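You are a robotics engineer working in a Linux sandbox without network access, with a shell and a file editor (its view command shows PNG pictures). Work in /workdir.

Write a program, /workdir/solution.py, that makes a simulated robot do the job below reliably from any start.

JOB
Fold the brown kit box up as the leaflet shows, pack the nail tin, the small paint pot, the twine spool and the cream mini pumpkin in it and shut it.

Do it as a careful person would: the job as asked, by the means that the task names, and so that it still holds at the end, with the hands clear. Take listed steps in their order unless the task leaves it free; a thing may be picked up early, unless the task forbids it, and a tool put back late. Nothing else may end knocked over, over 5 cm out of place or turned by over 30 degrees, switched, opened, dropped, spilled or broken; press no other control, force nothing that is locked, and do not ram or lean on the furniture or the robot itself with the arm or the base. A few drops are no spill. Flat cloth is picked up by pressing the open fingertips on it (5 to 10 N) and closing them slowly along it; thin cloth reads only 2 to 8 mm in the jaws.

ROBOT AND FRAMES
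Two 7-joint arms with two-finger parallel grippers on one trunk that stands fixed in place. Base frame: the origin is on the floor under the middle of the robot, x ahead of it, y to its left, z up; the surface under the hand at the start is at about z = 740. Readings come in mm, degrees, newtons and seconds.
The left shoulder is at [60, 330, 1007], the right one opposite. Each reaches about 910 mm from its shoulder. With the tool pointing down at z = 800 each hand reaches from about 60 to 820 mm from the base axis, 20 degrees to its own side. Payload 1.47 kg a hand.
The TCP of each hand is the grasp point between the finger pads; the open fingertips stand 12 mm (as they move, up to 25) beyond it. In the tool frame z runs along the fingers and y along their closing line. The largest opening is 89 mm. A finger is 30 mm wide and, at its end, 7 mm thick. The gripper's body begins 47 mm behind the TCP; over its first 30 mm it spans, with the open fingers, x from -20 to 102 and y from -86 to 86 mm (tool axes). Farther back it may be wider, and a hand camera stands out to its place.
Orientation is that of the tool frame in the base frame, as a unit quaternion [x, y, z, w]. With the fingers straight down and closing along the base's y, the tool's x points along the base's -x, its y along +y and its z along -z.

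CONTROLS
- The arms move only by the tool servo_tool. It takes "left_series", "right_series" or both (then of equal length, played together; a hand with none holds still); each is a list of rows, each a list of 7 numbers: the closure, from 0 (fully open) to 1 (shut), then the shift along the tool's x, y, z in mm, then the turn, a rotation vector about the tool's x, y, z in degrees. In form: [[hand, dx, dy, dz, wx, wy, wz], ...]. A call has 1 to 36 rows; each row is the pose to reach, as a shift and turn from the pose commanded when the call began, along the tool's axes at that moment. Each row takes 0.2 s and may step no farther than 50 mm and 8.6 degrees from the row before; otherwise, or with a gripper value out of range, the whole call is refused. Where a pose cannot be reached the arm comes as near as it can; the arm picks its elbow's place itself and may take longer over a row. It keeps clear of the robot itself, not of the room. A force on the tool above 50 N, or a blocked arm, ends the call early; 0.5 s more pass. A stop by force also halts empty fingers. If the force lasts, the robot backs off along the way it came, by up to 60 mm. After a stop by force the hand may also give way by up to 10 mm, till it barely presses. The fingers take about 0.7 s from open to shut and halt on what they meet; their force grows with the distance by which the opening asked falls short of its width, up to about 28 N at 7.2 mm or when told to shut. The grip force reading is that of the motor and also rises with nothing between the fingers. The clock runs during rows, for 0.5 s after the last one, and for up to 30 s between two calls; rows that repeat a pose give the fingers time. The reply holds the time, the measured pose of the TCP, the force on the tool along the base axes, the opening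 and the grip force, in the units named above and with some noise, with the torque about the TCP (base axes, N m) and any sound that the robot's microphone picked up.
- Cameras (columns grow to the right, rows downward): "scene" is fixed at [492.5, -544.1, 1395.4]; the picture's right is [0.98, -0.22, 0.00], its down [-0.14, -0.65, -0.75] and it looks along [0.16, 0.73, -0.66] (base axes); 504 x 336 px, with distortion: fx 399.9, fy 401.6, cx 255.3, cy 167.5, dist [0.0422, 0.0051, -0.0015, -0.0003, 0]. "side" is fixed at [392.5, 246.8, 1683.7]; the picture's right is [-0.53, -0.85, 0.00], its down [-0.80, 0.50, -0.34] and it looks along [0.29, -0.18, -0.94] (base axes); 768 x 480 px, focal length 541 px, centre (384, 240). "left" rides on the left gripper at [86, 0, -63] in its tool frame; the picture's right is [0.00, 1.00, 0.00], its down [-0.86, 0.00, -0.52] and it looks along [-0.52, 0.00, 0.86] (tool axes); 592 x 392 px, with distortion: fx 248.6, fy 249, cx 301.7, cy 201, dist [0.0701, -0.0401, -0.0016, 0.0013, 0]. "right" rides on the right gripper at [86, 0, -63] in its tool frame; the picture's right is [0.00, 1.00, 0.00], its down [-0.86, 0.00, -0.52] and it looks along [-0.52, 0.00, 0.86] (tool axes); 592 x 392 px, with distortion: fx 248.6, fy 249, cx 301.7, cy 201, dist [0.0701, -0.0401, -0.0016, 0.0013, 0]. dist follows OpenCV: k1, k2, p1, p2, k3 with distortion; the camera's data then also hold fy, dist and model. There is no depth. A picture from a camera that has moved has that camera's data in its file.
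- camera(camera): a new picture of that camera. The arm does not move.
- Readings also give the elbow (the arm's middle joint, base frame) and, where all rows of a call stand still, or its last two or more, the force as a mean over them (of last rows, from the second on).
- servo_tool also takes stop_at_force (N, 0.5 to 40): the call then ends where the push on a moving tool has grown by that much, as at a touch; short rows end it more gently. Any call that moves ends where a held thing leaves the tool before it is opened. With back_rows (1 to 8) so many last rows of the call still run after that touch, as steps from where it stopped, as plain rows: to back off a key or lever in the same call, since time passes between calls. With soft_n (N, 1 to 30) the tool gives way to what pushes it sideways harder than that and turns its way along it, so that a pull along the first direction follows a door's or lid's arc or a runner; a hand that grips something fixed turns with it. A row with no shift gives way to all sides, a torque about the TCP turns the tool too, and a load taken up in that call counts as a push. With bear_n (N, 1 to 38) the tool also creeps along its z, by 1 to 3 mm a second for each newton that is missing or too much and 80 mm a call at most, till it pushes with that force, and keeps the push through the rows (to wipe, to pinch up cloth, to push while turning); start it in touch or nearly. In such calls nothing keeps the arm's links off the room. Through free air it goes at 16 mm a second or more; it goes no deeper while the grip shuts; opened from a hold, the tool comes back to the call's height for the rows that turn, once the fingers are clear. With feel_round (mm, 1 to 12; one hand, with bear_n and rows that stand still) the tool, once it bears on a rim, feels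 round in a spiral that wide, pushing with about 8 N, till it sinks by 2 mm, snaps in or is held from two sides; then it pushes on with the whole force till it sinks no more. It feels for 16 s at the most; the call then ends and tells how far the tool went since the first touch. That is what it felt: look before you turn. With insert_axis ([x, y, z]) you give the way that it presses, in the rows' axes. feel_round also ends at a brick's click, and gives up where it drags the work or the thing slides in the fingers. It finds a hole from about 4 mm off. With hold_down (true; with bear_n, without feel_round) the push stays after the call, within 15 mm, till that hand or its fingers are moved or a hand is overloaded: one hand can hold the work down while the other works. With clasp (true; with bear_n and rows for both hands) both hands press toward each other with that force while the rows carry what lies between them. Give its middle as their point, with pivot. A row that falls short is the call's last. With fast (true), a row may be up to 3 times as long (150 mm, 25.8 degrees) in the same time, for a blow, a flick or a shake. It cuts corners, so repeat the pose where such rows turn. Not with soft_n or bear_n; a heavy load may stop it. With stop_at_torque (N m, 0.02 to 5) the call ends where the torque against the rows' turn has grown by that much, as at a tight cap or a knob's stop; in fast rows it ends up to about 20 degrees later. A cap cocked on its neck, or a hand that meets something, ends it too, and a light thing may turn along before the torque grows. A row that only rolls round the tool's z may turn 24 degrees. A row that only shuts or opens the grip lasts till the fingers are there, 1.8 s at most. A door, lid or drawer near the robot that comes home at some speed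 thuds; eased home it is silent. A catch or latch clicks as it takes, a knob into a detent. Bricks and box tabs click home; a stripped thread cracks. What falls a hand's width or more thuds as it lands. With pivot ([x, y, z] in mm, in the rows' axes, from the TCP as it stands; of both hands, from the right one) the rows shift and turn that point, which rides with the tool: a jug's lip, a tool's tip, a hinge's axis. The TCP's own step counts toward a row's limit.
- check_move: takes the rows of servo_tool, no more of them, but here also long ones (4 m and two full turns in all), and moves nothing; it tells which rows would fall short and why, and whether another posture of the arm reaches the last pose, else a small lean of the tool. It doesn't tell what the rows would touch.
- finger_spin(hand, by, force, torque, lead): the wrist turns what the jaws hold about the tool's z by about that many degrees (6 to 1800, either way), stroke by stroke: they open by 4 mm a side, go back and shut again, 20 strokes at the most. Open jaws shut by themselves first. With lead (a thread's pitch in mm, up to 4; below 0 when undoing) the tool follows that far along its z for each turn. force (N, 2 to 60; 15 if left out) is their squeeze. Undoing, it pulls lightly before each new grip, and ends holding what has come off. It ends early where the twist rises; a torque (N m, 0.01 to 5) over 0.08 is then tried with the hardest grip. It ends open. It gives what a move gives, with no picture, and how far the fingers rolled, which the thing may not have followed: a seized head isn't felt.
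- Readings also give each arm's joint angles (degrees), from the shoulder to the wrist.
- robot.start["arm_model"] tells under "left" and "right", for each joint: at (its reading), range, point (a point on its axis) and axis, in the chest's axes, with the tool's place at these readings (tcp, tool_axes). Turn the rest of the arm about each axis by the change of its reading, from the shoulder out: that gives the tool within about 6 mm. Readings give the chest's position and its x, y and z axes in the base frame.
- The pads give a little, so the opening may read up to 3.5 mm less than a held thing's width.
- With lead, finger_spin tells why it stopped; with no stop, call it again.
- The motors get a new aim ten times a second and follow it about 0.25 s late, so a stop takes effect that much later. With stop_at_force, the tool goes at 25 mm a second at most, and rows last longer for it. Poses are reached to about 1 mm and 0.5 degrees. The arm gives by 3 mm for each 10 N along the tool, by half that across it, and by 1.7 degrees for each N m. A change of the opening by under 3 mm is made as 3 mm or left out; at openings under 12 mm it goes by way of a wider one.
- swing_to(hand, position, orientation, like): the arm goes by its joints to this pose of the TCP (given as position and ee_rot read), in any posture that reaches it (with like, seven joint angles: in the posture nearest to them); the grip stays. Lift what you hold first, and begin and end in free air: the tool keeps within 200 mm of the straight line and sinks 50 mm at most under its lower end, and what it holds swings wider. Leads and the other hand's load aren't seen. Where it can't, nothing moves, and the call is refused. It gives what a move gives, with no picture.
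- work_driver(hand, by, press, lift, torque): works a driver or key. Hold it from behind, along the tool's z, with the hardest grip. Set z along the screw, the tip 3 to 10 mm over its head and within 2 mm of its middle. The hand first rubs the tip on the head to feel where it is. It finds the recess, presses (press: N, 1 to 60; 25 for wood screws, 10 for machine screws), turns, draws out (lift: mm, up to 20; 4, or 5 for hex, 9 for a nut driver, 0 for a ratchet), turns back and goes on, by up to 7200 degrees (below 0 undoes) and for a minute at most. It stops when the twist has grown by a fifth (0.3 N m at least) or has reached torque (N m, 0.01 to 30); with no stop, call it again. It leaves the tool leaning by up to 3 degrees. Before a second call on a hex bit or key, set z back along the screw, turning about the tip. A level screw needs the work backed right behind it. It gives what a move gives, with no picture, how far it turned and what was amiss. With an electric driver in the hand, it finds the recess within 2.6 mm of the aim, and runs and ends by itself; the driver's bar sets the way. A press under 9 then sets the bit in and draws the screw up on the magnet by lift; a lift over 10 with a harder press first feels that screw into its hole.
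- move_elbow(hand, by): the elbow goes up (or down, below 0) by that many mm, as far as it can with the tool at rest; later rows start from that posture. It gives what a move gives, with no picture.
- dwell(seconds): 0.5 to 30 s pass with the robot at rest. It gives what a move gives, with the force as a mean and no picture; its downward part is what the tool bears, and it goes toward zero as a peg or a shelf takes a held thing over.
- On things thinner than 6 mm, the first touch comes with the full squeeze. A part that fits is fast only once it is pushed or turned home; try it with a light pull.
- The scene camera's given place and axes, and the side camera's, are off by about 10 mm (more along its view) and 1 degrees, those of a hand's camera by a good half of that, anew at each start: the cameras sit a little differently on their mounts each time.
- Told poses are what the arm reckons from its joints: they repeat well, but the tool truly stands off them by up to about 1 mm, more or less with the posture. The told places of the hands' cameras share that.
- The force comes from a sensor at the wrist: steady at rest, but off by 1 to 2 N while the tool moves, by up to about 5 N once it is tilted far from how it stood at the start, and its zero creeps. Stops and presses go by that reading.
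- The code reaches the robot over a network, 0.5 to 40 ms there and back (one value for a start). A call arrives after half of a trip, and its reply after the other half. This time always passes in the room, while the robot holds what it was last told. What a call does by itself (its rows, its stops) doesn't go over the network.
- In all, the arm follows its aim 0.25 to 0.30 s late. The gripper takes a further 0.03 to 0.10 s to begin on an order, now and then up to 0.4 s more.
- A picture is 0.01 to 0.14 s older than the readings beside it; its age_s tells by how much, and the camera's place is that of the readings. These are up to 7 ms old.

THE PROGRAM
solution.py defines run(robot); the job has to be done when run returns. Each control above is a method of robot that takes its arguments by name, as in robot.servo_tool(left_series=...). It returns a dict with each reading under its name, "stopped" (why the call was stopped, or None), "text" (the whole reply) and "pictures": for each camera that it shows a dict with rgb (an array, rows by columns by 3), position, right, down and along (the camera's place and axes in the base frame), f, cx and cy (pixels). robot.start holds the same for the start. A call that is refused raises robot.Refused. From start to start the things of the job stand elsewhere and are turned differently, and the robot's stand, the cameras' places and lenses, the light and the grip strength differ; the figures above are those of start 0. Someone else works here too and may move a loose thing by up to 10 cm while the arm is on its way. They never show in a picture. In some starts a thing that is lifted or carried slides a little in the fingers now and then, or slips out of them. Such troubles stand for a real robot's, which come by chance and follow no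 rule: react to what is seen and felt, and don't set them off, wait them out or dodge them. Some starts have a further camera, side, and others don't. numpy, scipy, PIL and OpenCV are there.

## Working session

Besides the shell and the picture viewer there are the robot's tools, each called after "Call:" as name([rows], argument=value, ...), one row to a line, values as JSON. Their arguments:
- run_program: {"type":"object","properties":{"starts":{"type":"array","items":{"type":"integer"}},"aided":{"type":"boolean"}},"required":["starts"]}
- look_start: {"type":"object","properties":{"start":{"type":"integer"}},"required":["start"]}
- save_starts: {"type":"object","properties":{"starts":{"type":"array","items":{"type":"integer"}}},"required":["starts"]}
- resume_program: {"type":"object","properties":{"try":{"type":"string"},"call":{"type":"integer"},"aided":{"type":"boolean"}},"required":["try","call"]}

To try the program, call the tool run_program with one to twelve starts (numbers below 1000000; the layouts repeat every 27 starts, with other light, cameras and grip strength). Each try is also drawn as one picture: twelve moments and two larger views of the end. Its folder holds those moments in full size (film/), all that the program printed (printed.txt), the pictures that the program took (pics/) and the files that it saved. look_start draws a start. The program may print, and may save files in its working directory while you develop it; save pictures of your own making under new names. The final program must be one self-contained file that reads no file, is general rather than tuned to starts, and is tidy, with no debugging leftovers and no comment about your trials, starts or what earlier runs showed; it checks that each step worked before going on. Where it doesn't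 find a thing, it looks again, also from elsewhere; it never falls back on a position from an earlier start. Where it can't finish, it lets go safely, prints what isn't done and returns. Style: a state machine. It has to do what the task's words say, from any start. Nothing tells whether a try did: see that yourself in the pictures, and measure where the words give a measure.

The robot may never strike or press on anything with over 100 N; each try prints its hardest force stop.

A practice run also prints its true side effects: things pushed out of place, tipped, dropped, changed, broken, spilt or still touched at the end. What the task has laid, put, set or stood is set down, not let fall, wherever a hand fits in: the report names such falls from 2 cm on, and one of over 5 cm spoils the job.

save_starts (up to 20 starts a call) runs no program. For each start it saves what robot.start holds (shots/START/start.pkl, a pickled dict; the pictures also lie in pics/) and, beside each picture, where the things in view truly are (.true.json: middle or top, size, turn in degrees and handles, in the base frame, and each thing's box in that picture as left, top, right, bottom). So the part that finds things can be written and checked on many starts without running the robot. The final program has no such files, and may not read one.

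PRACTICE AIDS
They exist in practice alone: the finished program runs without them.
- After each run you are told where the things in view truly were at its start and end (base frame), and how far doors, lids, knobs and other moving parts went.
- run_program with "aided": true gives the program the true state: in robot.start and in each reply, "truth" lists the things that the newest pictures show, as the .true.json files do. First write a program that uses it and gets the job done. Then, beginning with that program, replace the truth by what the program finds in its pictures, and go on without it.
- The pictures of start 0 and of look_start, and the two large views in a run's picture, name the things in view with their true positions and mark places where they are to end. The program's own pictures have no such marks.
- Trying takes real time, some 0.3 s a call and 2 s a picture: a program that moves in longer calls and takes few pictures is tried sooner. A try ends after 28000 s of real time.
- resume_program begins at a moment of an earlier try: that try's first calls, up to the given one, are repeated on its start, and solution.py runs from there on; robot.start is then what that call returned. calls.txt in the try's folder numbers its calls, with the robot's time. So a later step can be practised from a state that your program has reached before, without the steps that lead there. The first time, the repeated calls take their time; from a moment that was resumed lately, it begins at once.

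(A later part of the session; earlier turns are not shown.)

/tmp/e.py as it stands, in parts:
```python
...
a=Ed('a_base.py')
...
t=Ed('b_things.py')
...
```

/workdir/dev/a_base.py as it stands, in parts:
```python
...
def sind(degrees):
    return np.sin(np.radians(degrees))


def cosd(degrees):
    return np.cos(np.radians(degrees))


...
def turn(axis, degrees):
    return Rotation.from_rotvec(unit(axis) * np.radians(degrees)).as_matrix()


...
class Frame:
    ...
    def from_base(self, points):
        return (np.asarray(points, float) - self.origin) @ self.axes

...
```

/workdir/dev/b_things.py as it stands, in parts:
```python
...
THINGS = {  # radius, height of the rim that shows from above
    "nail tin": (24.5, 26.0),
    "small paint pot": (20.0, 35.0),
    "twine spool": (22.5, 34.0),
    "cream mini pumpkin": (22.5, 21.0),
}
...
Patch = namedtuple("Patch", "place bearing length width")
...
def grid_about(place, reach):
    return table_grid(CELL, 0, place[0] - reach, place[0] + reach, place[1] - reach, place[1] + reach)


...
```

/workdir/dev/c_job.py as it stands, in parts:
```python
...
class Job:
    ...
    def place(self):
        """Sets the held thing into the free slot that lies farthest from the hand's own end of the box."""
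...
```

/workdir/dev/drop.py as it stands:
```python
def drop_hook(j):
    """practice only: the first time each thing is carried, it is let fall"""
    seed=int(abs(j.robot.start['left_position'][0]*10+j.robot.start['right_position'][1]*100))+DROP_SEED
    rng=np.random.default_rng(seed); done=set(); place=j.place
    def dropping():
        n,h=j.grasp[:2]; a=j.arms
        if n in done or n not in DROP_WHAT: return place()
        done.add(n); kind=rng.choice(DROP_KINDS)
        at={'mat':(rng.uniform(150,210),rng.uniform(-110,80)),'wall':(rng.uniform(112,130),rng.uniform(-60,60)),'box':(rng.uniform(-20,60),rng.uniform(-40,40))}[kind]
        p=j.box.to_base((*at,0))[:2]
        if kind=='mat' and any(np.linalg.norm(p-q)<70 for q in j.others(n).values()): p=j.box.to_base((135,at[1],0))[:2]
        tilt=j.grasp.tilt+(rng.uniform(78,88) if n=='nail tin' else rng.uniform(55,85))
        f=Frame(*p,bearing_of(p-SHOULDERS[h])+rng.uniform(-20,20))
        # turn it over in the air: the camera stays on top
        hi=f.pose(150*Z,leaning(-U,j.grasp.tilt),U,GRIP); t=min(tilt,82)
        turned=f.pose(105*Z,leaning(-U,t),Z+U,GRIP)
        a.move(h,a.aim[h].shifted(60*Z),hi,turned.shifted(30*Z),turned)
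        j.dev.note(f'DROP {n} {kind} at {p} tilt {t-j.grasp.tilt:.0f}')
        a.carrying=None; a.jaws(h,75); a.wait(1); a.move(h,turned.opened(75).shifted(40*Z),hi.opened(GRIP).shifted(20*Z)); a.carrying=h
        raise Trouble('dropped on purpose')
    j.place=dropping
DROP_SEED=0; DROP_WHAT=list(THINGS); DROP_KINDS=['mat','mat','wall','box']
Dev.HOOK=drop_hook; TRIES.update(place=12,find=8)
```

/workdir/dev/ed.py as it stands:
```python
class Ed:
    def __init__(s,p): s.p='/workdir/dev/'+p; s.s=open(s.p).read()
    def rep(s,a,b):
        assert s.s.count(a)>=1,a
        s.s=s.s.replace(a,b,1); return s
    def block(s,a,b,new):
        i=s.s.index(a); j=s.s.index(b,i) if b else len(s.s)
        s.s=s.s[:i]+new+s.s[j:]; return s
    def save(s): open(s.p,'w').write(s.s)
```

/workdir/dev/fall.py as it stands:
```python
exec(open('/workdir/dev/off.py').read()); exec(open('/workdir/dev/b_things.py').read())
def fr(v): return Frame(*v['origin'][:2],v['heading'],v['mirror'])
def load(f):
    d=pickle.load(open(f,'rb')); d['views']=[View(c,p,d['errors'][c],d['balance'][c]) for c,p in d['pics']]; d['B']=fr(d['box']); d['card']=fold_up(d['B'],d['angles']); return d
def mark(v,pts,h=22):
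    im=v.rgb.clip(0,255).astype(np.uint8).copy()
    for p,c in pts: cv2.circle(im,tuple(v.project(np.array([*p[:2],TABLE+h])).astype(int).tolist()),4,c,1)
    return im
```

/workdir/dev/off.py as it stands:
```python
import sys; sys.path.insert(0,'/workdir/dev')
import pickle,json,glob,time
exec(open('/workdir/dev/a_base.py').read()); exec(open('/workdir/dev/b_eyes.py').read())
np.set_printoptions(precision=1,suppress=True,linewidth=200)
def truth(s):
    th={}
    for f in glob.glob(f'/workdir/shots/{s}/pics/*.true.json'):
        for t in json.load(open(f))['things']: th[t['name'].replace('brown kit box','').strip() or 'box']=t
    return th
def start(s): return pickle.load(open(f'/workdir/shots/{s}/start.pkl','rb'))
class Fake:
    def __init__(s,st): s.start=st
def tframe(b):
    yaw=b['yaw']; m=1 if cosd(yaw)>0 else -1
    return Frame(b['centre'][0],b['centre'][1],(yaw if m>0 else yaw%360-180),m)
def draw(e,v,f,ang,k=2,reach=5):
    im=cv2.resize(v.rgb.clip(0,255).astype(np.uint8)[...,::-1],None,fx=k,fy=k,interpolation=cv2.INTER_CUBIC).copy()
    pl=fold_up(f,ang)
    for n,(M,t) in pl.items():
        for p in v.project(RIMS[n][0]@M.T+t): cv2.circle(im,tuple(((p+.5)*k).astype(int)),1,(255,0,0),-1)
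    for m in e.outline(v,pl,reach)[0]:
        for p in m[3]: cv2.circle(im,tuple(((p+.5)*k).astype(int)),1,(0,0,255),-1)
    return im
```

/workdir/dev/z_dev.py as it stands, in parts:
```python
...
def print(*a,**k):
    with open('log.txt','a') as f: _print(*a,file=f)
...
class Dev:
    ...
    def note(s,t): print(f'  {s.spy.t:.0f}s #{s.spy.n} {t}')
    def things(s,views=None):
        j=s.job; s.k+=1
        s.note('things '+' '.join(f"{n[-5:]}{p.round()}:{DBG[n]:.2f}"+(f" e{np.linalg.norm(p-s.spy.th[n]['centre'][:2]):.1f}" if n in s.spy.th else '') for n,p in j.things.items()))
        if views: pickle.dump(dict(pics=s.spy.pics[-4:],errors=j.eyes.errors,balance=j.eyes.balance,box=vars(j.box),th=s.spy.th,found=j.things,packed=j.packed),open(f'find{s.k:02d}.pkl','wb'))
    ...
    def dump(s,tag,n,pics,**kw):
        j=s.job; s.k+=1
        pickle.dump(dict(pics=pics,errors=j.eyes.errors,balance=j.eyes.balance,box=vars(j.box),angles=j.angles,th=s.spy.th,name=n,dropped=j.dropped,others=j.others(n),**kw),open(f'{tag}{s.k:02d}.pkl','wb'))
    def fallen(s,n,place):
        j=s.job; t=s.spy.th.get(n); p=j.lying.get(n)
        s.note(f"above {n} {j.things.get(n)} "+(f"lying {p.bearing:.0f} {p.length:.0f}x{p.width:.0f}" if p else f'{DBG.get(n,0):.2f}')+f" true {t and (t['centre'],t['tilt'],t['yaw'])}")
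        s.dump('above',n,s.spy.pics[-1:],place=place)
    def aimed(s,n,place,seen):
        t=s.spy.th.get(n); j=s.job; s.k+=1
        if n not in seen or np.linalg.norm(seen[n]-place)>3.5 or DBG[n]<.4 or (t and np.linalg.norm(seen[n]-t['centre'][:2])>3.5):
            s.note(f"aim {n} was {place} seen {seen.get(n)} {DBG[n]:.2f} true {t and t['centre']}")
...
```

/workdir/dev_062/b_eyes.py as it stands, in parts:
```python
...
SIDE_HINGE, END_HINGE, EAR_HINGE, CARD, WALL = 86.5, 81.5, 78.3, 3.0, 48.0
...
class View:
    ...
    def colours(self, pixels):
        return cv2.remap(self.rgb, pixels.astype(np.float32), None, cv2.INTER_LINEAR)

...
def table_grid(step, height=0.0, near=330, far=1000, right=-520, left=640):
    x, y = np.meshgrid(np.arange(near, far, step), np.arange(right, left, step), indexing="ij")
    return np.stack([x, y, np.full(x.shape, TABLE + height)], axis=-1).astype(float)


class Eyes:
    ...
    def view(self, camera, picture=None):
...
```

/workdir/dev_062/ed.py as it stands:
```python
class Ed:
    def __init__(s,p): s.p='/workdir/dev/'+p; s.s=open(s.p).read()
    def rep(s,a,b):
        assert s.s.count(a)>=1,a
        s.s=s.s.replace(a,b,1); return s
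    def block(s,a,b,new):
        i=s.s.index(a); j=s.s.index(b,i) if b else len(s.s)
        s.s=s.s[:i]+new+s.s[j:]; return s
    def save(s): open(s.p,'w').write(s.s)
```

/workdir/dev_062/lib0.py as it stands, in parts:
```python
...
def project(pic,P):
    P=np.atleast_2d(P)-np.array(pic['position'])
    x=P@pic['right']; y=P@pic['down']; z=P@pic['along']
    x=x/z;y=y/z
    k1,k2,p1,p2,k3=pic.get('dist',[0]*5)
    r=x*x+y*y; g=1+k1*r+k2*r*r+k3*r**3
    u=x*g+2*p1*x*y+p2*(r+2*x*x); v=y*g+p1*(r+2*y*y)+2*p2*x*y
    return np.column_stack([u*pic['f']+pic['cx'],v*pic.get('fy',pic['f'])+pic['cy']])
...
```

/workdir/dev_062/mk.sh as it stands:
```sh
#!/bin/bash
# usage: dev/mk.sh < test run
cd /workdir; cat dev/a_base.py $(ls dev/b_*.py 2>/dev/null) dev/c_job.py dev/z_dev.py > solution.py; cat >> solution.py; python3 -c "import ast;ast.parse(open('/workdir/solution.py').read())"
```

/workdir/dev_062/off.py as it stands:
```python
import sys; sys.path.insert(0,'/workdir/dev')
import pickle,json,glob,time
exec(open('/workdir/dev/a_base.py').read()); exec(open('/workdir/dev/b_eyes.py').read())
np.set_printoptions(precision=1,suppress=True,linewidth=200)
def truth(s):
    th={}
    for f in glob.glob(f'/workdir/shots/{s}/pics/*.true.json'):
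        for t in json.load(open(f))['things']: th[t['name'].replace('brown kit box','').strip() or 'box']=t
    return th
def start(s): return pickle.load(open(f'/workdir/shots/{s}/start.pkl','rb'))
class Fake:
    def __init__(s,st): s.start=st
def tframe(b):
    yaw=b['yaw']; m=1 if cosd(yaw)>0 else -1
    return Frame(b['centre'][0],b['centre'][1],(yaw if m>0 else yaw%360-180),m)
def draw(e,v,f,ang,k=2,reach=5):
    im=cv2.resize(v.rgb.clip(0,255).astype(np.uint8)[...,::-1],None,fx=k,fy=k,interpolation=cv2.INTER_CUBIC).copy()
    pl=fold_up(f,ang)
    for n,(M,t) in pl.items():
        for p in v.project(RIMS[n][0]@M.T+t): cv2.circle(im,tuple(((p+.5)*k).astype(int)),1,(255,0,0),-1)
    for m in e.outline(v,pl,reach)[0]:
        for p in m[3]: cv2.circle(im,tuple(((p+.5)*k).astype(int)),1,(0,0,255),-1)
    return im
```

View /workdir/runs/065_start64/film.png

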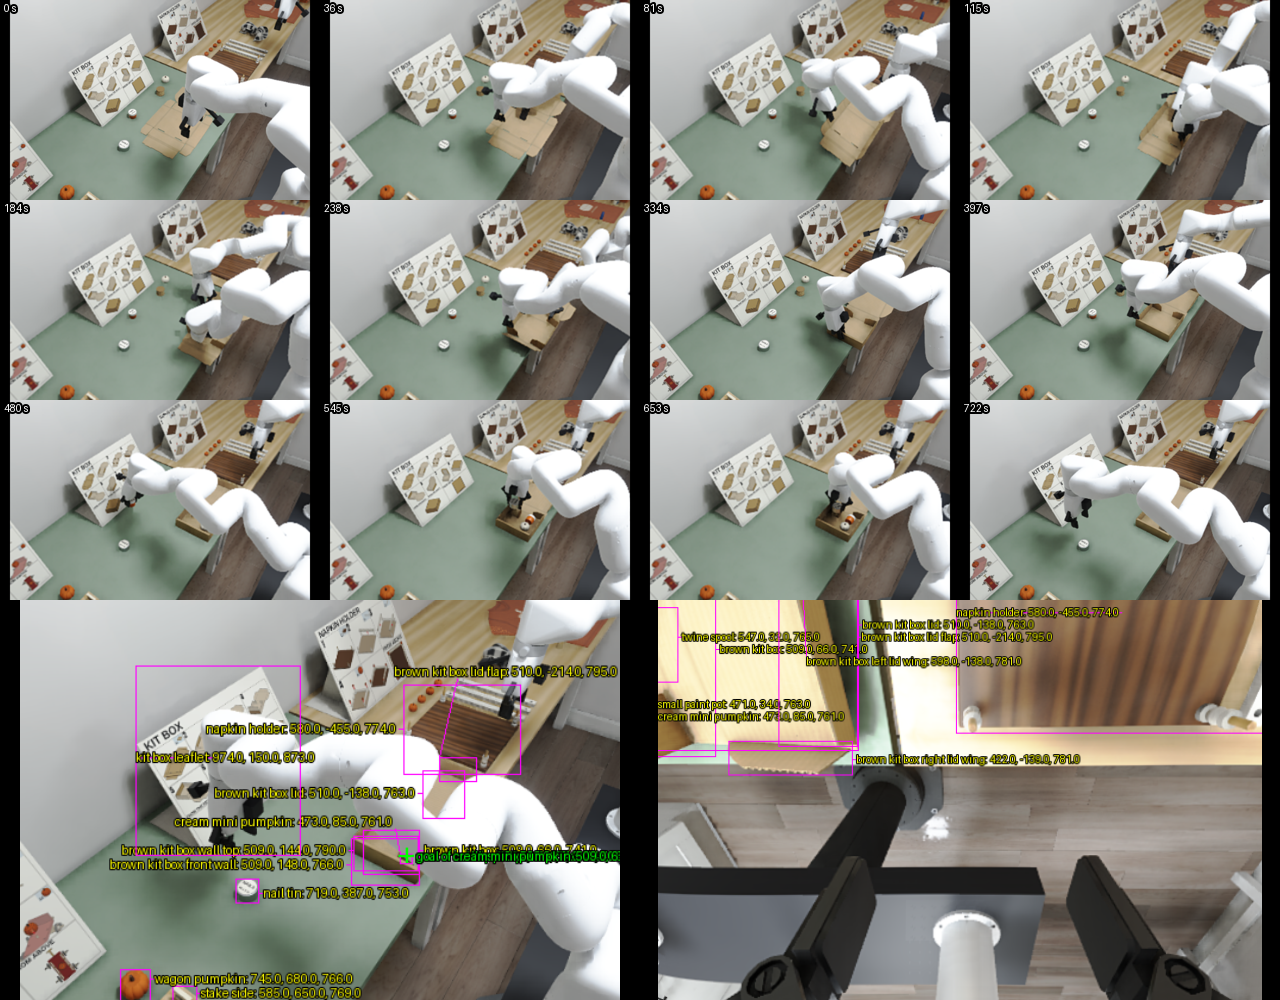

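```bash
cd /workdir; cp solution.py dev/fallback_065.py; ls runs/065_start64; ls runs/065_start64/pics | tail -70 | tr '\n' ' '; grep -n "" runs/065_start64/calls.txt | sed -n '265,340p' | cut -c1-110
```

```text
calls.txt
film
film.png
pics
printed.txt
solution.py
371_left.json 371_left.png 373_left.json 373_left.png 391_left.json 391_left.png 392_right.json 392_right.png 393_scene.json 393_scene.png 394_side.json 394_side.png 395_left.json 395_left.png 396_right.json 396_right.png 399_left.json 399_left.png 400_right.json 400_right.png 403_left.json 403_left.png 409_left.json 409_left.png 411_left.json 411_left.png 427_left.json 427_left.png 428_right.json 428_right.png 429_scene.json 429_scene.png 430_side.json 430_side.png 431_left.json 431_left.png 432_right.json 432_right.png 435_left.json 435_left.png 436_right.json 436_right.png 439_left.json 439_left.png 445_left.json 445_left.png 447_left.json 447_left.png 465_left.json 465_left.png 466_right.json 466_right.png 467_scene.json 467_scene.png 468_side.json 468_side.png 469_left.json 469_left.png 470_right.json 470_right.png 473_left.json 473_left.png 474_right.json 474_right.png 477_left.json 477_left.png 483_left.json 483_left.png 485_left.json 485_left.png 265:265 433.2 s camera
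266:266 433.2 s camera
267:267 438.1 s servo_tool
268:268 440.4 s swing_to
269:269 442.3 s servo_tool
270:270 443.3 s servo_tool
271:271 443.3 s camera
272:272 444.9 s servo_tool
273:273 444.9 s camera
274:274 447.3 s servo_tool
275:275 448.4 s servo_tool
276:276 450.8 s servo_tool
277:277 455.2 s servo_tool
278:278 458.4 s servo_tool
279:279 460.3 s servo_tool
280:280 461.3 s servo_tool
281:281 462.8 s servo_tool
282:282 464.1 s servo_tool
283:283 467.2 s servo_tool
284:284 468.5 s servo_tool
285:285 471.1 s swing_to
286:286 472.3 s servo_tool
287:287 473.6 s servo_tool
288:288 473.6 s camera
289:289 474.4 s servo_tool
290:290 474.4 s camera
291:291 476.9 s servo_tool
292:292 478.1 s servo_tool
293:293 480.4 s servo_tool
294:294 481.8 s servo_tool
295:295 483.0 s servo_tool
296:296 483.9 s servo_tool
297:297 485.1 s servo_tool
298:298 486.6 s servo_tool
299:299 489.2 s servo_tool
300:300 489.2 s camera
301:301 489.2 s camera
302:302 489.2 s camera
303:303 489.2 s camera
304:304 489.6 s camera
305:305 489.7 s camera
306:306 492.0 s servo_tool
307:307 493.6 s servo_tool
308:308 493.6 s camera
309:309 493.6 s camera
310:310 497.9 s servo_tool
311:311 500.0 s servo_tool
312:312 500.0 s camera
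313:313 501.1 s servo_tool
314:314 502.3 s servo_tool
315:315 504.7 s swing_to
316:316 506.0 s servo_tool
317:317 507.2 s servo_tool
318:318 509.8 s servo_tool
319:319 510.9 s servo_tool
320:320 513.3 s servo_tool
321:321 517.6 s servo_tool
322:322 520.8 s servo_tool
323:323 522.7 s servo_tool
324:324 523.7 s servo_tool
325:325 525.2 s servo_tool
326:326 526.1 s servo_tool
327:327 527.6 s servo_tool
328:328 530.5 s swing_to
329:329 531.6 s servo_tool
330:330 533.6 s servo_tool
331:331 533.6 s camera
332:332 534.4 s servo_tool
333:333 534.4 s camera
334:334 536.8 s servo_tool
335:335 537.9 s servo_tool
336:336 540.3 s servo_tool
337:337 545.0 s servo_tool
338:338 545.8 s servo_tool
339:339 548.2 s servo_tool
340:340 552.9 s servo_tool
```

```bash
cd /workdir; ls runs/065_start64/pics/*.png | xargs -n1 basename | tr '\n' ' ' | cut -c900-; cat dev/v.py; cat dev/ds.py
```

```text
t.png 299_right.png 302_left.png 303_right.png 308_right.png 310_right.png 326_left.png 328_left.png 339_left.png 340_right.png 341_scene.png 342_side.png 343_left.png 344_right.png 347_left.png 348_right.png 351_left.png 371_left.png 373_left.png 391_left.png 392_right.png 393_scene.png 394_side.png 395_left.png 396_right.png 399_left.png 400_right.png 403_left.png 409_left.png 411_left.png 427_left.png 428_right.png 429_scene.png 430_side.png 431_left.png 432_right.png 435_left.png 436_right.png 439_left.png 445_left.png 447_left.png 465_left.png 466_right.png 467_scene.png 468_side.png 469_left.png 470_right.png 473_left.png 474_right.png 477_left.png 483_left.png 485_left.png 
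import cv2,glob,sys,numpy as np
# v.py pattern scale [ncols]: newest run's pictures matching pattern
run=sorted(glob.glob('/workdir/runs/*'))[-1] if len(sys.argv)<5 else glob.glob('/workdir/runs/'+sys.argv[4]+'*')[0]
fs=sorted(sum([glob.glob(f'{run}/pics/*{p}.png') for p in sys.argv[1].split(',')],[])); k=float(sys.argv[2]); n=int(sys.argv[3]) if len(sys.argv)>3 else 2
ims=[cv2.resize(cv2.imread(f),(int(592*k),int(392*k)),interpolation=cv2.INTER_CUBIC) for f in fs]
for im,f in zip(ims,fs): cv2.putText(im,f.split('/')[-1],(5,18),0,.6,(0,0,255),2)
ims+=[ims[0]*0]*(-len(ims)%n)
cv2.imwrite('/workdir/pics/a.png',np.vstack([np.hstack(ims[i:i+n]) for i in range(0,len(ims),n)])); print(run,[f.split('/')[-1] for f in fs])
exec(open('/workdir/dev/off.py').read())
def dataset(starts=(12,28,29,34,40,48,49,52)):
    for s in starts:
        D=pickle.load(open(f'/workdir/runs/060_start{s}/items.pkl','rb'))
        for d in D['data']:
            yield s,d['tag'],[View(c,p,D['errors'][c],D['balance'][c]) for c,p in d['pics']],d['th'],D
```

```bash
cd /workdir; python3 dev/v.py 339_left,340_right,343_left,344_right,347_left,348_right,351_left,391_left,403_left 0.8 3 065_start64
```

```text
/workdir/runs/065_start64 ['339_left.png', '340_right.png', '343_left.png', '344_right.png', '347_left.png', '348_right.png', '351_left.png', '391_left.png', '403_left.png']
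```

View /workdir/pics/a.png

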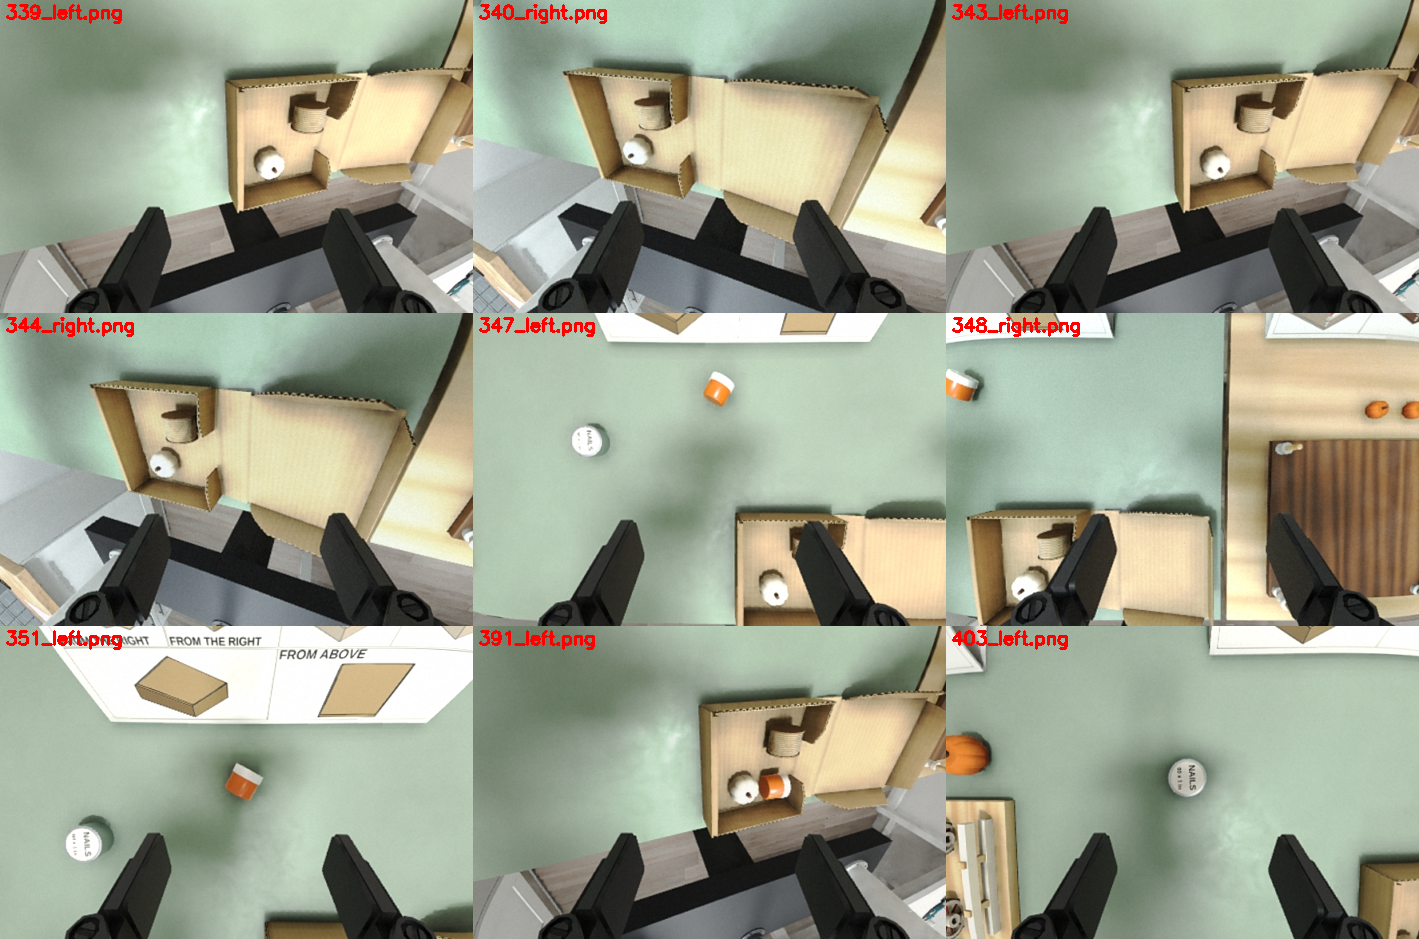

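```bash
cd /workdir; ls runs/065_start64/pics/*.png | xargs -n1 basename | tr '\n' ' ' | cut -c600-960; echo; sed -n '215,268p' runs/065_start64/calls.txt | tr '\n' ';'
```

```text
eft.png 232_right.png 233_scene.png 234_side.png 253_left.png 254_right.png 255_scene.png 256_side.png 267_left.png 268_right.png 269_scene.png 270_side.png 271_left.png 272_right.png 275_left.png 276_right.png 281_right.png 283_right.png 294_left.png 295_right.png 296_scene.png 297_side.png 298_left.png 299_right.png 302_left.png 303_right.png 308_right.png 

215 370.7 s dwell;216 373.7 s servo_tool;217 376.5 s servo_tool;218 376.5 s camera;219 376.5 s camera;220 376.5 s camera;221 376.5 s camera;222 378.7 s servo_tool;223 380.9 s servo_tool;224 381.6 s servo_tool;225 385.8 s servo_tool;226 389.3 s dwell;227 393.1 s servo_tool;228 394.0 s servo_tool;229 395.4 s servo_tool;230 396.9 s servo_tool;231 396.9 s camera;232 396.9 s camera;233 396.9 s camera;234 396.9 s camera;235 397.7 s camera;236 397.7 s camera;237 399.3 s servo_tool;238 400.8 s servo_tool;239 400.8 s camera;240 400.8 s camera;241 405.7 s servo_tool;242 408.1 s swing_to;243 410.1 s servo_tool;244 411.1 s servo_tool;245 411.1 s camera;246 412.6 s servo_tool;247 412.6 s camera;248 415.0 s servo_tool;249 416.2 s servo_tool;250 418.5 s servo_tool;251 421.5 s servo_tool;252 422.7 s servo_tool;253 423.8 s servo_tool;254 424.9 s servo_tool;255 426.6 s servo_tool;256 429.2 s servo_tool;257 429.2 s camera;258 429.2 s camera;259 429.2 s camera;260 429.3 s camera;261 429.7 s camera;262 429.8 s camera;263 431.5 s servo_tool;264 433.2 s servo_tool;265 433.2 s camera;266 433.2 s camera;267 438.1 s servo_tool;268 440.4 s swing_to;
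```

```bash
cd /workdir; python3 dev/v.py 275_left,276_right,281_right,283_right,294_left,295_right,303_right,308_right,310_right 0.8 3 065_start64
```

```text
/workdir/runs/065_start64 ['275_left.png', '276_right.png', '281_right.png', '283_right.png', '294_left.png', '295_right.png', '303_right.png', '308_right.png', '310_right.png']
```

View /workdir/pics/a.png

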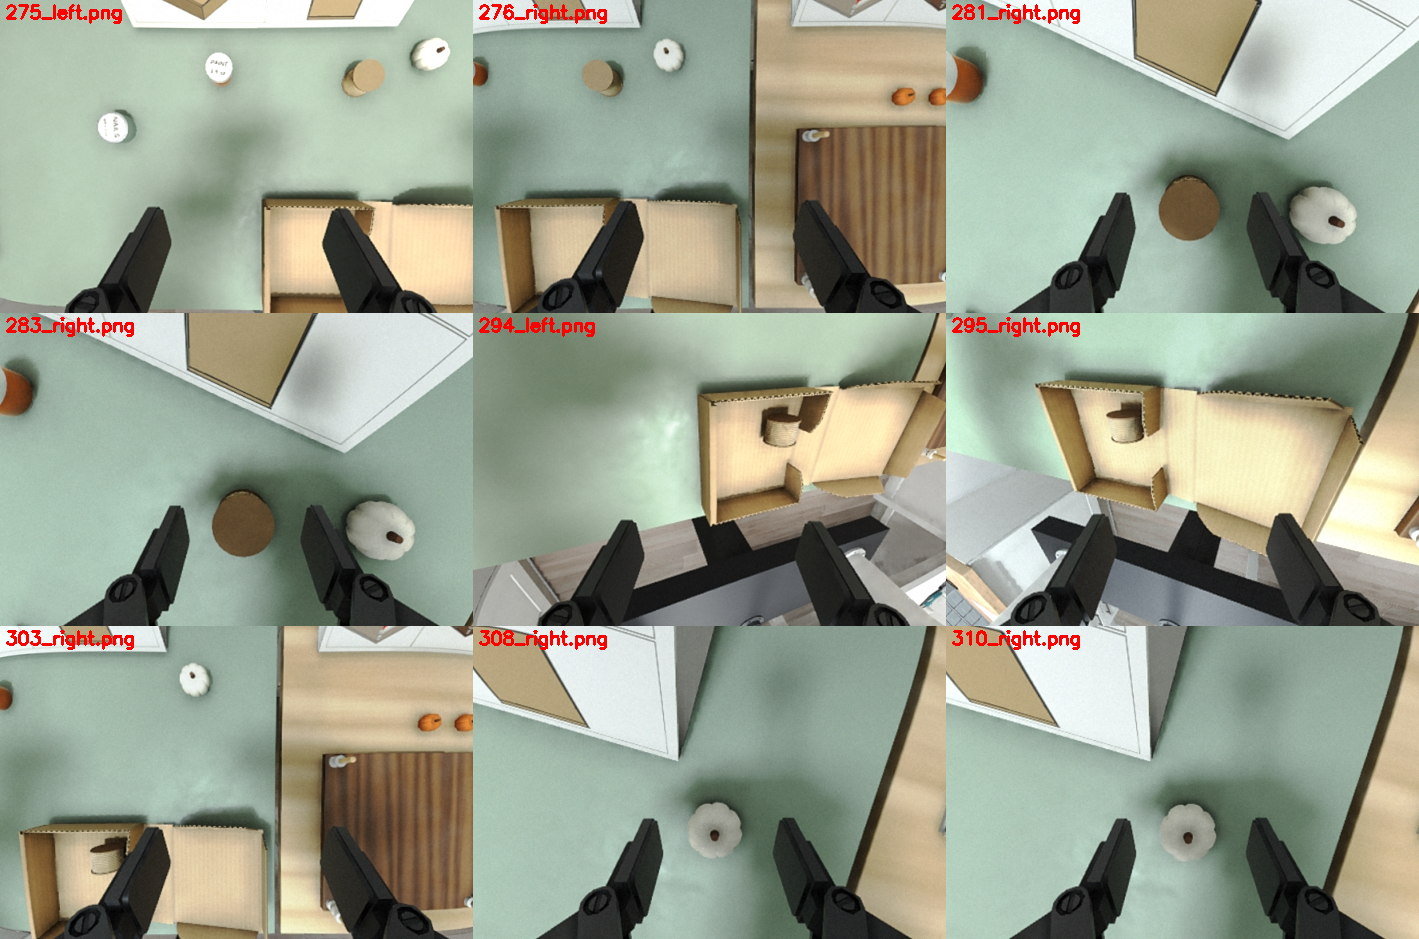

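```bash
cd /workdir; grep -H "twine" runs/064_start*/log.txt | grep -E "above|rough|DROP" | cut -c6-190 | head -60
```

```text
064_start54/log.txt:  492s #301 DROP twine spool box at [514.2  66.1] tilt 62
064_start54/log.txt:  508s #318 rough twine spool [[419.0, -38.0]] true ([489.0, 80.0, 766.0], 90, -116.0)
064_start54/log.txt:  514s #321 above twine spool None 0.65 true ([489.0, 80.0, 766.0], 90, -116.0)
064_start54/log.txt:  519s #324 above twine spool None 0.65 true ([489.0, 80.0, 766.0], 90, -116.0)
064_start54/log.txt:  562s #355 rough twine spool [[421.0, -38.0]] true ([489.0, 80.0, 766.0], 90, -116.0)
064_start54/log.txt:  565s #358 above twine spool None 0.65 true ([489.0, 80.0, 766.0], 90, -116.0)
064_start54/log.txt:  570s #361 above twine spool None 0.65 true ([489.0, 80.0, 766.0], 90, -116.0)
064_start54/log.txt:  606s #392 rough twine spool [[419.0, -39.0]] true ([489.0, 80.0, 766.0], 90, -116.0)
064_start54/log.txt:  609s #395 above twine spool None 0.65 true ([489.0, 80.0, 766.0], 90, -116.0)
064_start54/log.txt:  614s #398 above twine spool None 0.65 true ([489.0, 80.0, 766.0], 90, -116.0)
064_start54/log.txt:  696s #449 rough twine spool [[419.0, -38.0]] true ([490.0, 81.0, 765.0], 90, -116.0)
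064_start54/log.txt:  699s #452 above twine spool None 0.65 true ([490.0, 81.0, 765.0], 90, -116.0)
064_start54/log.txt:  704s #455 above twine spool None 0.65 true ([490.0, 81.0, 765.0], 90, -116.0)
064_start54/log.txt:  753s #489 rough twine spool [[420.0, -38.0]] true ([490.0, 81.0, 765.0], 90, -116.0)
064_start54/log.txt:  756s #492 above twine spool None 0.65 true ([490.0, 81.0, 765.0], 90, -116.0)
064_start54/log.txt:  760s #495 above twine spool None 0.65 true ([490.0, 81.0, 765.0], 90, -116.0)
064_start54/log.txt:  812s #531 rough twine spool [[419.0, -37.0]] true ([490.0, 81.0, 765.0], 90, -116.0)
064_start54/log.txt:  816s #534 above twine spool None 0.65 true ([490.0, 81.0, 765.0], 90, -116.0)
064_start54/log.txt:  819s #537 above twine spool None 0.65 true ([490.0, 81.0, 765.0], 90, -116.0)
064_start54/log.txt:  868s #571 rough twine spool [[420.0, -37.0]] true ([490.0, 81.0, 765.0], 90, -116.0)
064_start54/log.txt:  871s #574 above twine spool None 0.65 true ([490.0, 81.0, 765.0], 90, -116.0)
064_start54/log.txt:  875s #577 above twine spool None 0.65 true ([490.0, 81.0, 765.0], 90, -116.0)
064_start54/log.txt:  928s #611 rough twine spool [[419.0, -37.0]] true ([490.0, 81.0, 765.0], 90, -116.0)
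064_start54/log.txt:  931s #614 above twine spool None 0.65 true ([490.0, 81.0, 765.0], 90, -116.0)
064_start54/log.txt:  936s #617 above twine spool None 0.65 true ([490.0, 81.0, 765.0], 90, -116.0)
064_start54/log.txt:  985s #652 rough twine spool [[419.0, -36.0]] true ([490.0, 81.0, 765.0], 90, -116.0)
064_start54/log.txt:  988s #655 above twine spool None 0.65 true ([490.0, 81.0, 765.0], 90, -116.0)
064_start54/log.txt:  992s #658 above twine spool None 0.65 true ([490.0, 81.0, 765.0], 90, -116.0)
064_start54/log.txt:  1047s #694 rough twine spool [[418.0, -38.0]] true ([490.0, 81.0, 765.0], 90, -116.0)
064_start54/log.txt:  1049s #697 above twine spool None 0.65 true ([490.0, 81.0, 765.0], 90, -116.0)
064_start54/log.txt:  1054s #700 above twine spool None 0.65 true ([490.0, 81.0, 765.0], 90, -116.0)
064_start55/log.txt:  544s #338 DROP twine spool wall at [637.   -4.1] tilt 70
064_start55/log.txt:  565s #358 rough twine spool [[623.0, -30.0], [620.0, -27.0]] true ([619.0, -34.0, 763.0], 90, -98.0)
064_start55/log.txt:  567s #361 above twine spool [621.5 -31.6] lying 85 41x38 true ([619.0, -34.0, 763.0], 90, -98.0)
064_start55/log.txt:  590s #385 rough twine spool [[623.0, -30.0], [623.0, -36.0]] true ([619.0, -34.0, 763.0], 90, -98.0)
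064_start55/log.txt:  593s #388 above twine spool [621.1 -31.8] lying 90 42x38 true ([619.0, -34.0, 763.0], 90, -98.0)
064_start55/log.txt:  638s #421 rough twine spool [[624.0, -33.0], [624.0, -37.0]] true ([619.0, -38.0, 762.0], 90, -97.0)
064_start55/log.txt:  640s #424 above twine spool [621.5 -34.9] lying 90 39x38 true ([619.0, -38.0, 762.0], 90, -97.0)
064_start55/log.txt:  681s #458 rough twine spool [[623.0, -33.0], [624.0, -37.0]] true ([619.0, -38.0, 762.0], 90, -97.0)
064_start55/log.txt:  682s #461 above twine spool [621.1 -34.8] lying 90 39x38 true ([619.0, -38.0, 762.0], 90, -97.0)
064_start55/log.txt:  734s #507 rough twine spool [[624.0, -34.0], [623.0, -37.0]] true ([620.0, -38.0, 762.0], 90, -96.0)
064_start55/log.txt:  736s #510 above twine spool [621.9 -36.1] lying 90 40x38 true ([620.0, -38.0, 762.0], 90, -96.0)
064_start55/log.txt:  762s #537 rough twine spool [[624.0, -35.0], [624.0, -39.0]] true ([620.0, -38.0, 762.0], 90, -96.0)
064_start55/log.txt:  764s #540 above twine spool [621.7 -36. ] lying 90 42x38 true ([620.0, -38.0, 762.0], 90, -96.0)
064_start55/log.txt:  793s #568 rough twine spool [[625.0, -34.0], [624.0, -37.0]] true ([620.0, -38.0, 762.0], 90, -96.0)
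064_start55/log.txt:  795s #571 above twine spool [621.8 -35.5] lying 90 39x36 true ([620.0, -38.0, 762.0], 90, -96.0)
064_start55/log.txt:  825s #597 rough twine spool [[625.0, -34.0], [624.0, -39.0]] true ([620.0, -38.0, 762.0], 90, -95.0)
064_start55/log.txt:  827s #600 above twine spool [622.6 -37. ] lying 90 42x38 true ([620.0, -38.0, 762.0], 90, -95.0)
064_start55/log.txt:  856s #626 rough twine spool [[625.0, -32.0], [624.0, -37.0]] true ([620.0, -38.0, 762.0], 90, -95.0)
064_start55/log.txt:  858s #629 above twine spool [622.5 -34.6] lying 90 40x38 true ([620.0, -38.0, 762.0], 90, -95.0)
064_start55/log.txt:  882s #656 rough twine spool [[625.0, -33.0], [624.0, -36.0]] true ([620.0, -38.0, 762.0], 90, -95.0)
064_start55/log.txt:  884s #659 above twine spool [622.6 -36.3] lying 90 42x38 true ([620.0, -38.0, 762.0], 90, -95.0)
064_start56/log.txt:  456s #276 rough twine spool [[817.0, 28.0], [817.0, 30.0], [817.0, 25.0]] true ([817.0, 28.0, 757.0], 0, 147.0)
064_start56/log.txt:  462s #279 above twine spool [817.2  28.1] 0.78 true ([817.0, 28.0, 757.0], 0, 147.0)
064_start56/log.txt:  484s #302 rough twine spool [[835.0, 104.0], [836.0, 107.0]] true ([836.0, 106.0, 757.0], 0, 152.0)
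064_start56/log.txt:  491s #305 above twine spool [836.4 105.9] 0.79 true ([836.0, 106.0, 757.0], 0, 152.0)
064_start58/log.txt:  480s #283 DROP twine spool mat at [673.9 126.2] tilt 60
064_start58/log.txt:  495s #300 rough twine spool [[642.0, 130.0], [644.0, 135.0]] true ([643.0, 130.0, 763.0], 90, -94.0)
064_start58/log.txt:  502s #303 above twine spool [642.7 129.4] lying 85 44x39 true ([643.0, 130.0, 763.0], 90, -94.0)
064_start58/log.txt:  550s #337 rough twine spool [[753.0, 266.0]] true ([753.0, 267.0, 763.0], 90, 48.0)
```

```bash
cd /workdir; cat > /tmp/s1.py <<'E'
exec(open('/workdir/dev/fall.py').read())
ims=[]
for s in (54,55,56,58,59,60,61,63):
    seen=set()
    for f in sorted(glob.glob(f'runs/064_start{s}/above*.pkl')):
        d=load(f); t=d['th'].get('twine spool')
        if not t or t['tilt']<45: continue
        p=np.array(t['centre'][:2]); uv=d['B'].from_base((*p,0))[:2]
        v=d['views'][0]
        if np.abs(uv).max()>90: continue
        off=np.linalg.norm(v.position[:2]-p)
        key=(tuple((p/10).round()),round(off/25))
        if key in seen or off>130: continue
        seen.add(key); print(f,d['name'],uv,off)
        g=grid_about(d['B'].origin[:2],120); g=table_grid(.6,22,p[0]-90,p[0]+90,p[1]-90,p[1]+90)
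        ims.append(v.colours(v.project(g)).clip(0,255).astype(np.uint8)[:300,:300])
ims+=[ims[0]*0]*(-len(ims)%4)
cv2.imwrite('pics/a.png',np.vstack([np.hstack(ims[i:i+4]) for i in range(0,len(ims),4)])[...,::-1])
E
python3 /tmp/s1.py
```

```text
runs/064_start54/above105.pkl twine spool [-19.9 -15.2] 3.3837848631377385
runs/064_start59/above43.pkl twine spool [-6.4 63.1] 1.7029386365926287
```

View /workdir/pics/a.png

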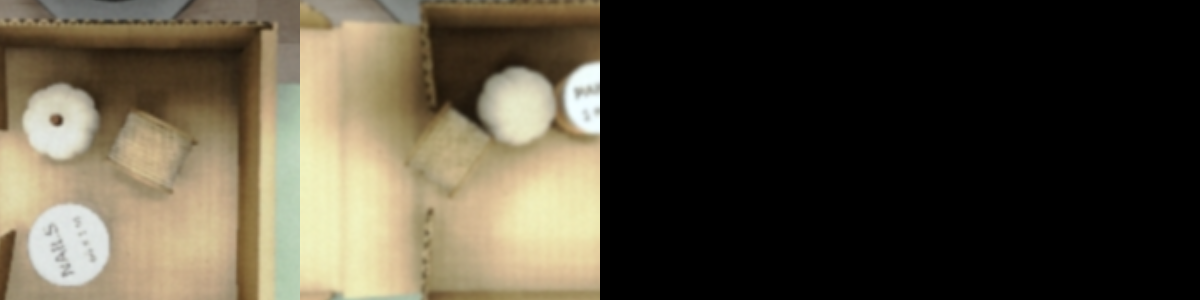

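```bash
cd /workdir; cat > /tmp/lie.py <<'E'
def lying_likeness(view, name, grid, bearings):
    """For each bearing of its axis and each cell: how well the picture's edges fit a round thing lying there."""
    radius, length = THINGS[name]
    dy, dx = np.gradient(np.log(view.rgb[..., 1] + 15))
    strongest = cv2.dilate(dx * dx + dy * dy, np.ones((3, 3), np.uint8)) + 0.0003
    edges = cv2.GaussianBlur(np.dstack([dx * dx - dy * dy, 2 * dx * dy]) / strongest[..., None], (0, 0), 0.8)
    middles, maps = grid + (CARD + radius) * Z, []
    for bearing in bearings:
        axis = turn(Z, bearing) @ U
        side = np.cross(axis, view.position - middles)
        side /= np.linalg.norm(side, axis=-1, keepdims=True)
        top = np.cross(side, axis)
        marks = [(end * length / 2 * axis + radius * (side * cosd(angle) + top * sind(angle)), top * cosd(angle) - side * sind(angle))
                 for end in (-1, 1) for angle in (30, 55, 78, 102, 125, 150)]
        marks += [(along * axis + end * (radius - 2) * side, axis) for end in (-1, 1) for along in (-12, -6, 0, 6, 12)]
        score = 0
        for offset, tangent in marks:
            pixels = view.project(middles + offset)
            way = view.project(middles + offset + tangent) - pixels
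            slope = 2 * np.arctan2(way[..., 1], way[..., 0])
            seen = cv2.remap(edges, pixels.astype(np.float32), None, cv2.INTER_LINEAR)
            score -= seen[..., 0] * np.cos(slope) + seen[..., 1] * np.sin(slope)
        maps.append(score / len(marks))
    return np.array(maps)
E
cat > /tmp/s2.py <<'E'
exec(open('/workdir/dev/fall.py').read()); exec(open('/tmp/lie.py').read())
import time
for s in (54,59):
    fs=sorted(glob.glob(f'runs/064_start{s}/rough*.pkl'),key=lambda f:int(re.findall(r'\d+',f)[-1]))+[f'runs/064_start54/above105.pkl','runs/064_start59/above43.pkl'][s==59:][:1]
    for f in fs[:4]+fs[-3:]:
        d=load(f); t=d['th'].get('twine spool')
        if d['name']!='twine spool' or t['tilt']<45: continue
        p=np.array(t['centre'][:2]); o=d['B'].origin
        g=table_grid(2,0,o[0]-90,o[0]+90,o[1]-100,o[1]+100); bs=np.arange(0,180,12); t0=time.time()
        ms=[lying_likeness(v,'twine spool',g,bs) for v in d['views']]
        near=np.linalg.norm(g[...,:2]-p,axis=-1)
        print(f,p,t['yaw'],f'{time.time()-t0:.1f}s',' '.join(f"{m[:,near<5].max():.2f}/{m[:,near>20].max():.2f}" for m in ms),end=' ')
        m=np.mean([[cv2.dilate(x,np.ones((2,2),np.uint8)) for x in m] for m in ms[:2]],axis=0); k=np.unravel_index(m.argmax(),m.shape)
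        print('best',g[k[1:]][:2],bs[k[0]],f"{m.max():.2f}/{m[:,near>20].max():.2f}")
E
python3 /tmp/s2.py
```

```text
runs/064_start54/rough28.pkl [489.  80.] -116.0 1.8s 0.29/0.28 0.30/0.26 0.31/0.26 0.20/0.32 best [489.8  81.6] 156 0.29/0.23
runs/064_start54/rough37.pkl [489.  80.] -116.0 1.7s 0.29/0.26 0.32/0.25 0.19/0.30 0.25/0.23 best [489.7  81.7] 156 0.30/0.21
runs/064_start54/rough113.pkl [490.  81.] -116.0 1.7s 0.28/0.29 0.30/0.27 0.22/0.25 0.26/0.25 best [489.5  83.8] 156 0.29/0.22
runs/064_start54/above105.pkl [490.  81.] -116.0 0.4s 0.26/0.29 best [475.6  27.6] 156 0.29/0.29
runs/064_start59/rough72.pkl [502.   2.] 145.0 1.7s 0.40/0.31 0.34/0.31 0.45/0.38 0.34/0.29 best [504.5   2.9] 60 0.37/0.26
runs/064_start59/rough76.pkl [502.   2.] 145.0 1.7s 0.43/0.32 0.36/0.30 0.31/0.29 0.25/0.26 best [504.8   3. ] 60 0.40/0.25
runs/064_start59/above43.pkl [504.   4.] 144.0 0.4s 0.25/0.32 best [480.6  45.1] 12 0.32/0.32
```

```bash
cd /workdir; python3 - <<'E'
exec(open('dev/ed.py').read()) if False else None
s=open('dev/z_dev.py').read()
s=s.replace("""        s.dump('above',n,s.spy.pics[-1:],place=place)
""","""        s.dump('above',n,s.spy.pics[-1:],place=place)
        if s.CHEAT and t and n=='twine spool' and t['tilt']>45 and np.linalg.norm(place-t['centre'][:2])<26 and (n not in j.things or np.linalg.norm(j.things[n]-t['centre'][:2])>9):
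            j.things[n]=np.array(t['centre'][:2]); j.lying[n]=Patch(j.things[n],t['yaw'],45,34); s.note('(truth used)')
""")
open('dev/z_dev.py','w').write(s)
s=open('dev/drop.py').read()
s=s.replace("done=set()","done=Counter()").replace("if n in done or n not in DROP_WHAT: return place()","if done[n]>=DROP_WHAT.get(n,0): return place()").replace("done.add(n)","done[n]+=1").replace("DROP_WHAT=list(THINGS)","DROP_WHAT=dict.fromkeys(THINGS,1)")
s=s.replace("'box':(rng.uniform(-20,60),rng.uniform(-40,40))","'box':(rng.uniform(-10,65),rng.uniform(-45,45)),'lid':(rng.uniform(10,70),rng.uniform(100,220))")
s=s.replace("TRIES.update(place=12,find=8)","TRIES.update(place=14,find=8)")
open('dev/drop.py','w').write(s)
E
(cat dev/drop.py; echo "Dev.CHEAT=True; Dev.SNAPS=False; DROP_WHAT={'twine spool':4,'cream mini pumpkin':1}; DROP_KINDS=['box','box','box','box','lid']; Dev.STOP=('shut',)") | dev/mk.sh
```

```text
(no output)
```

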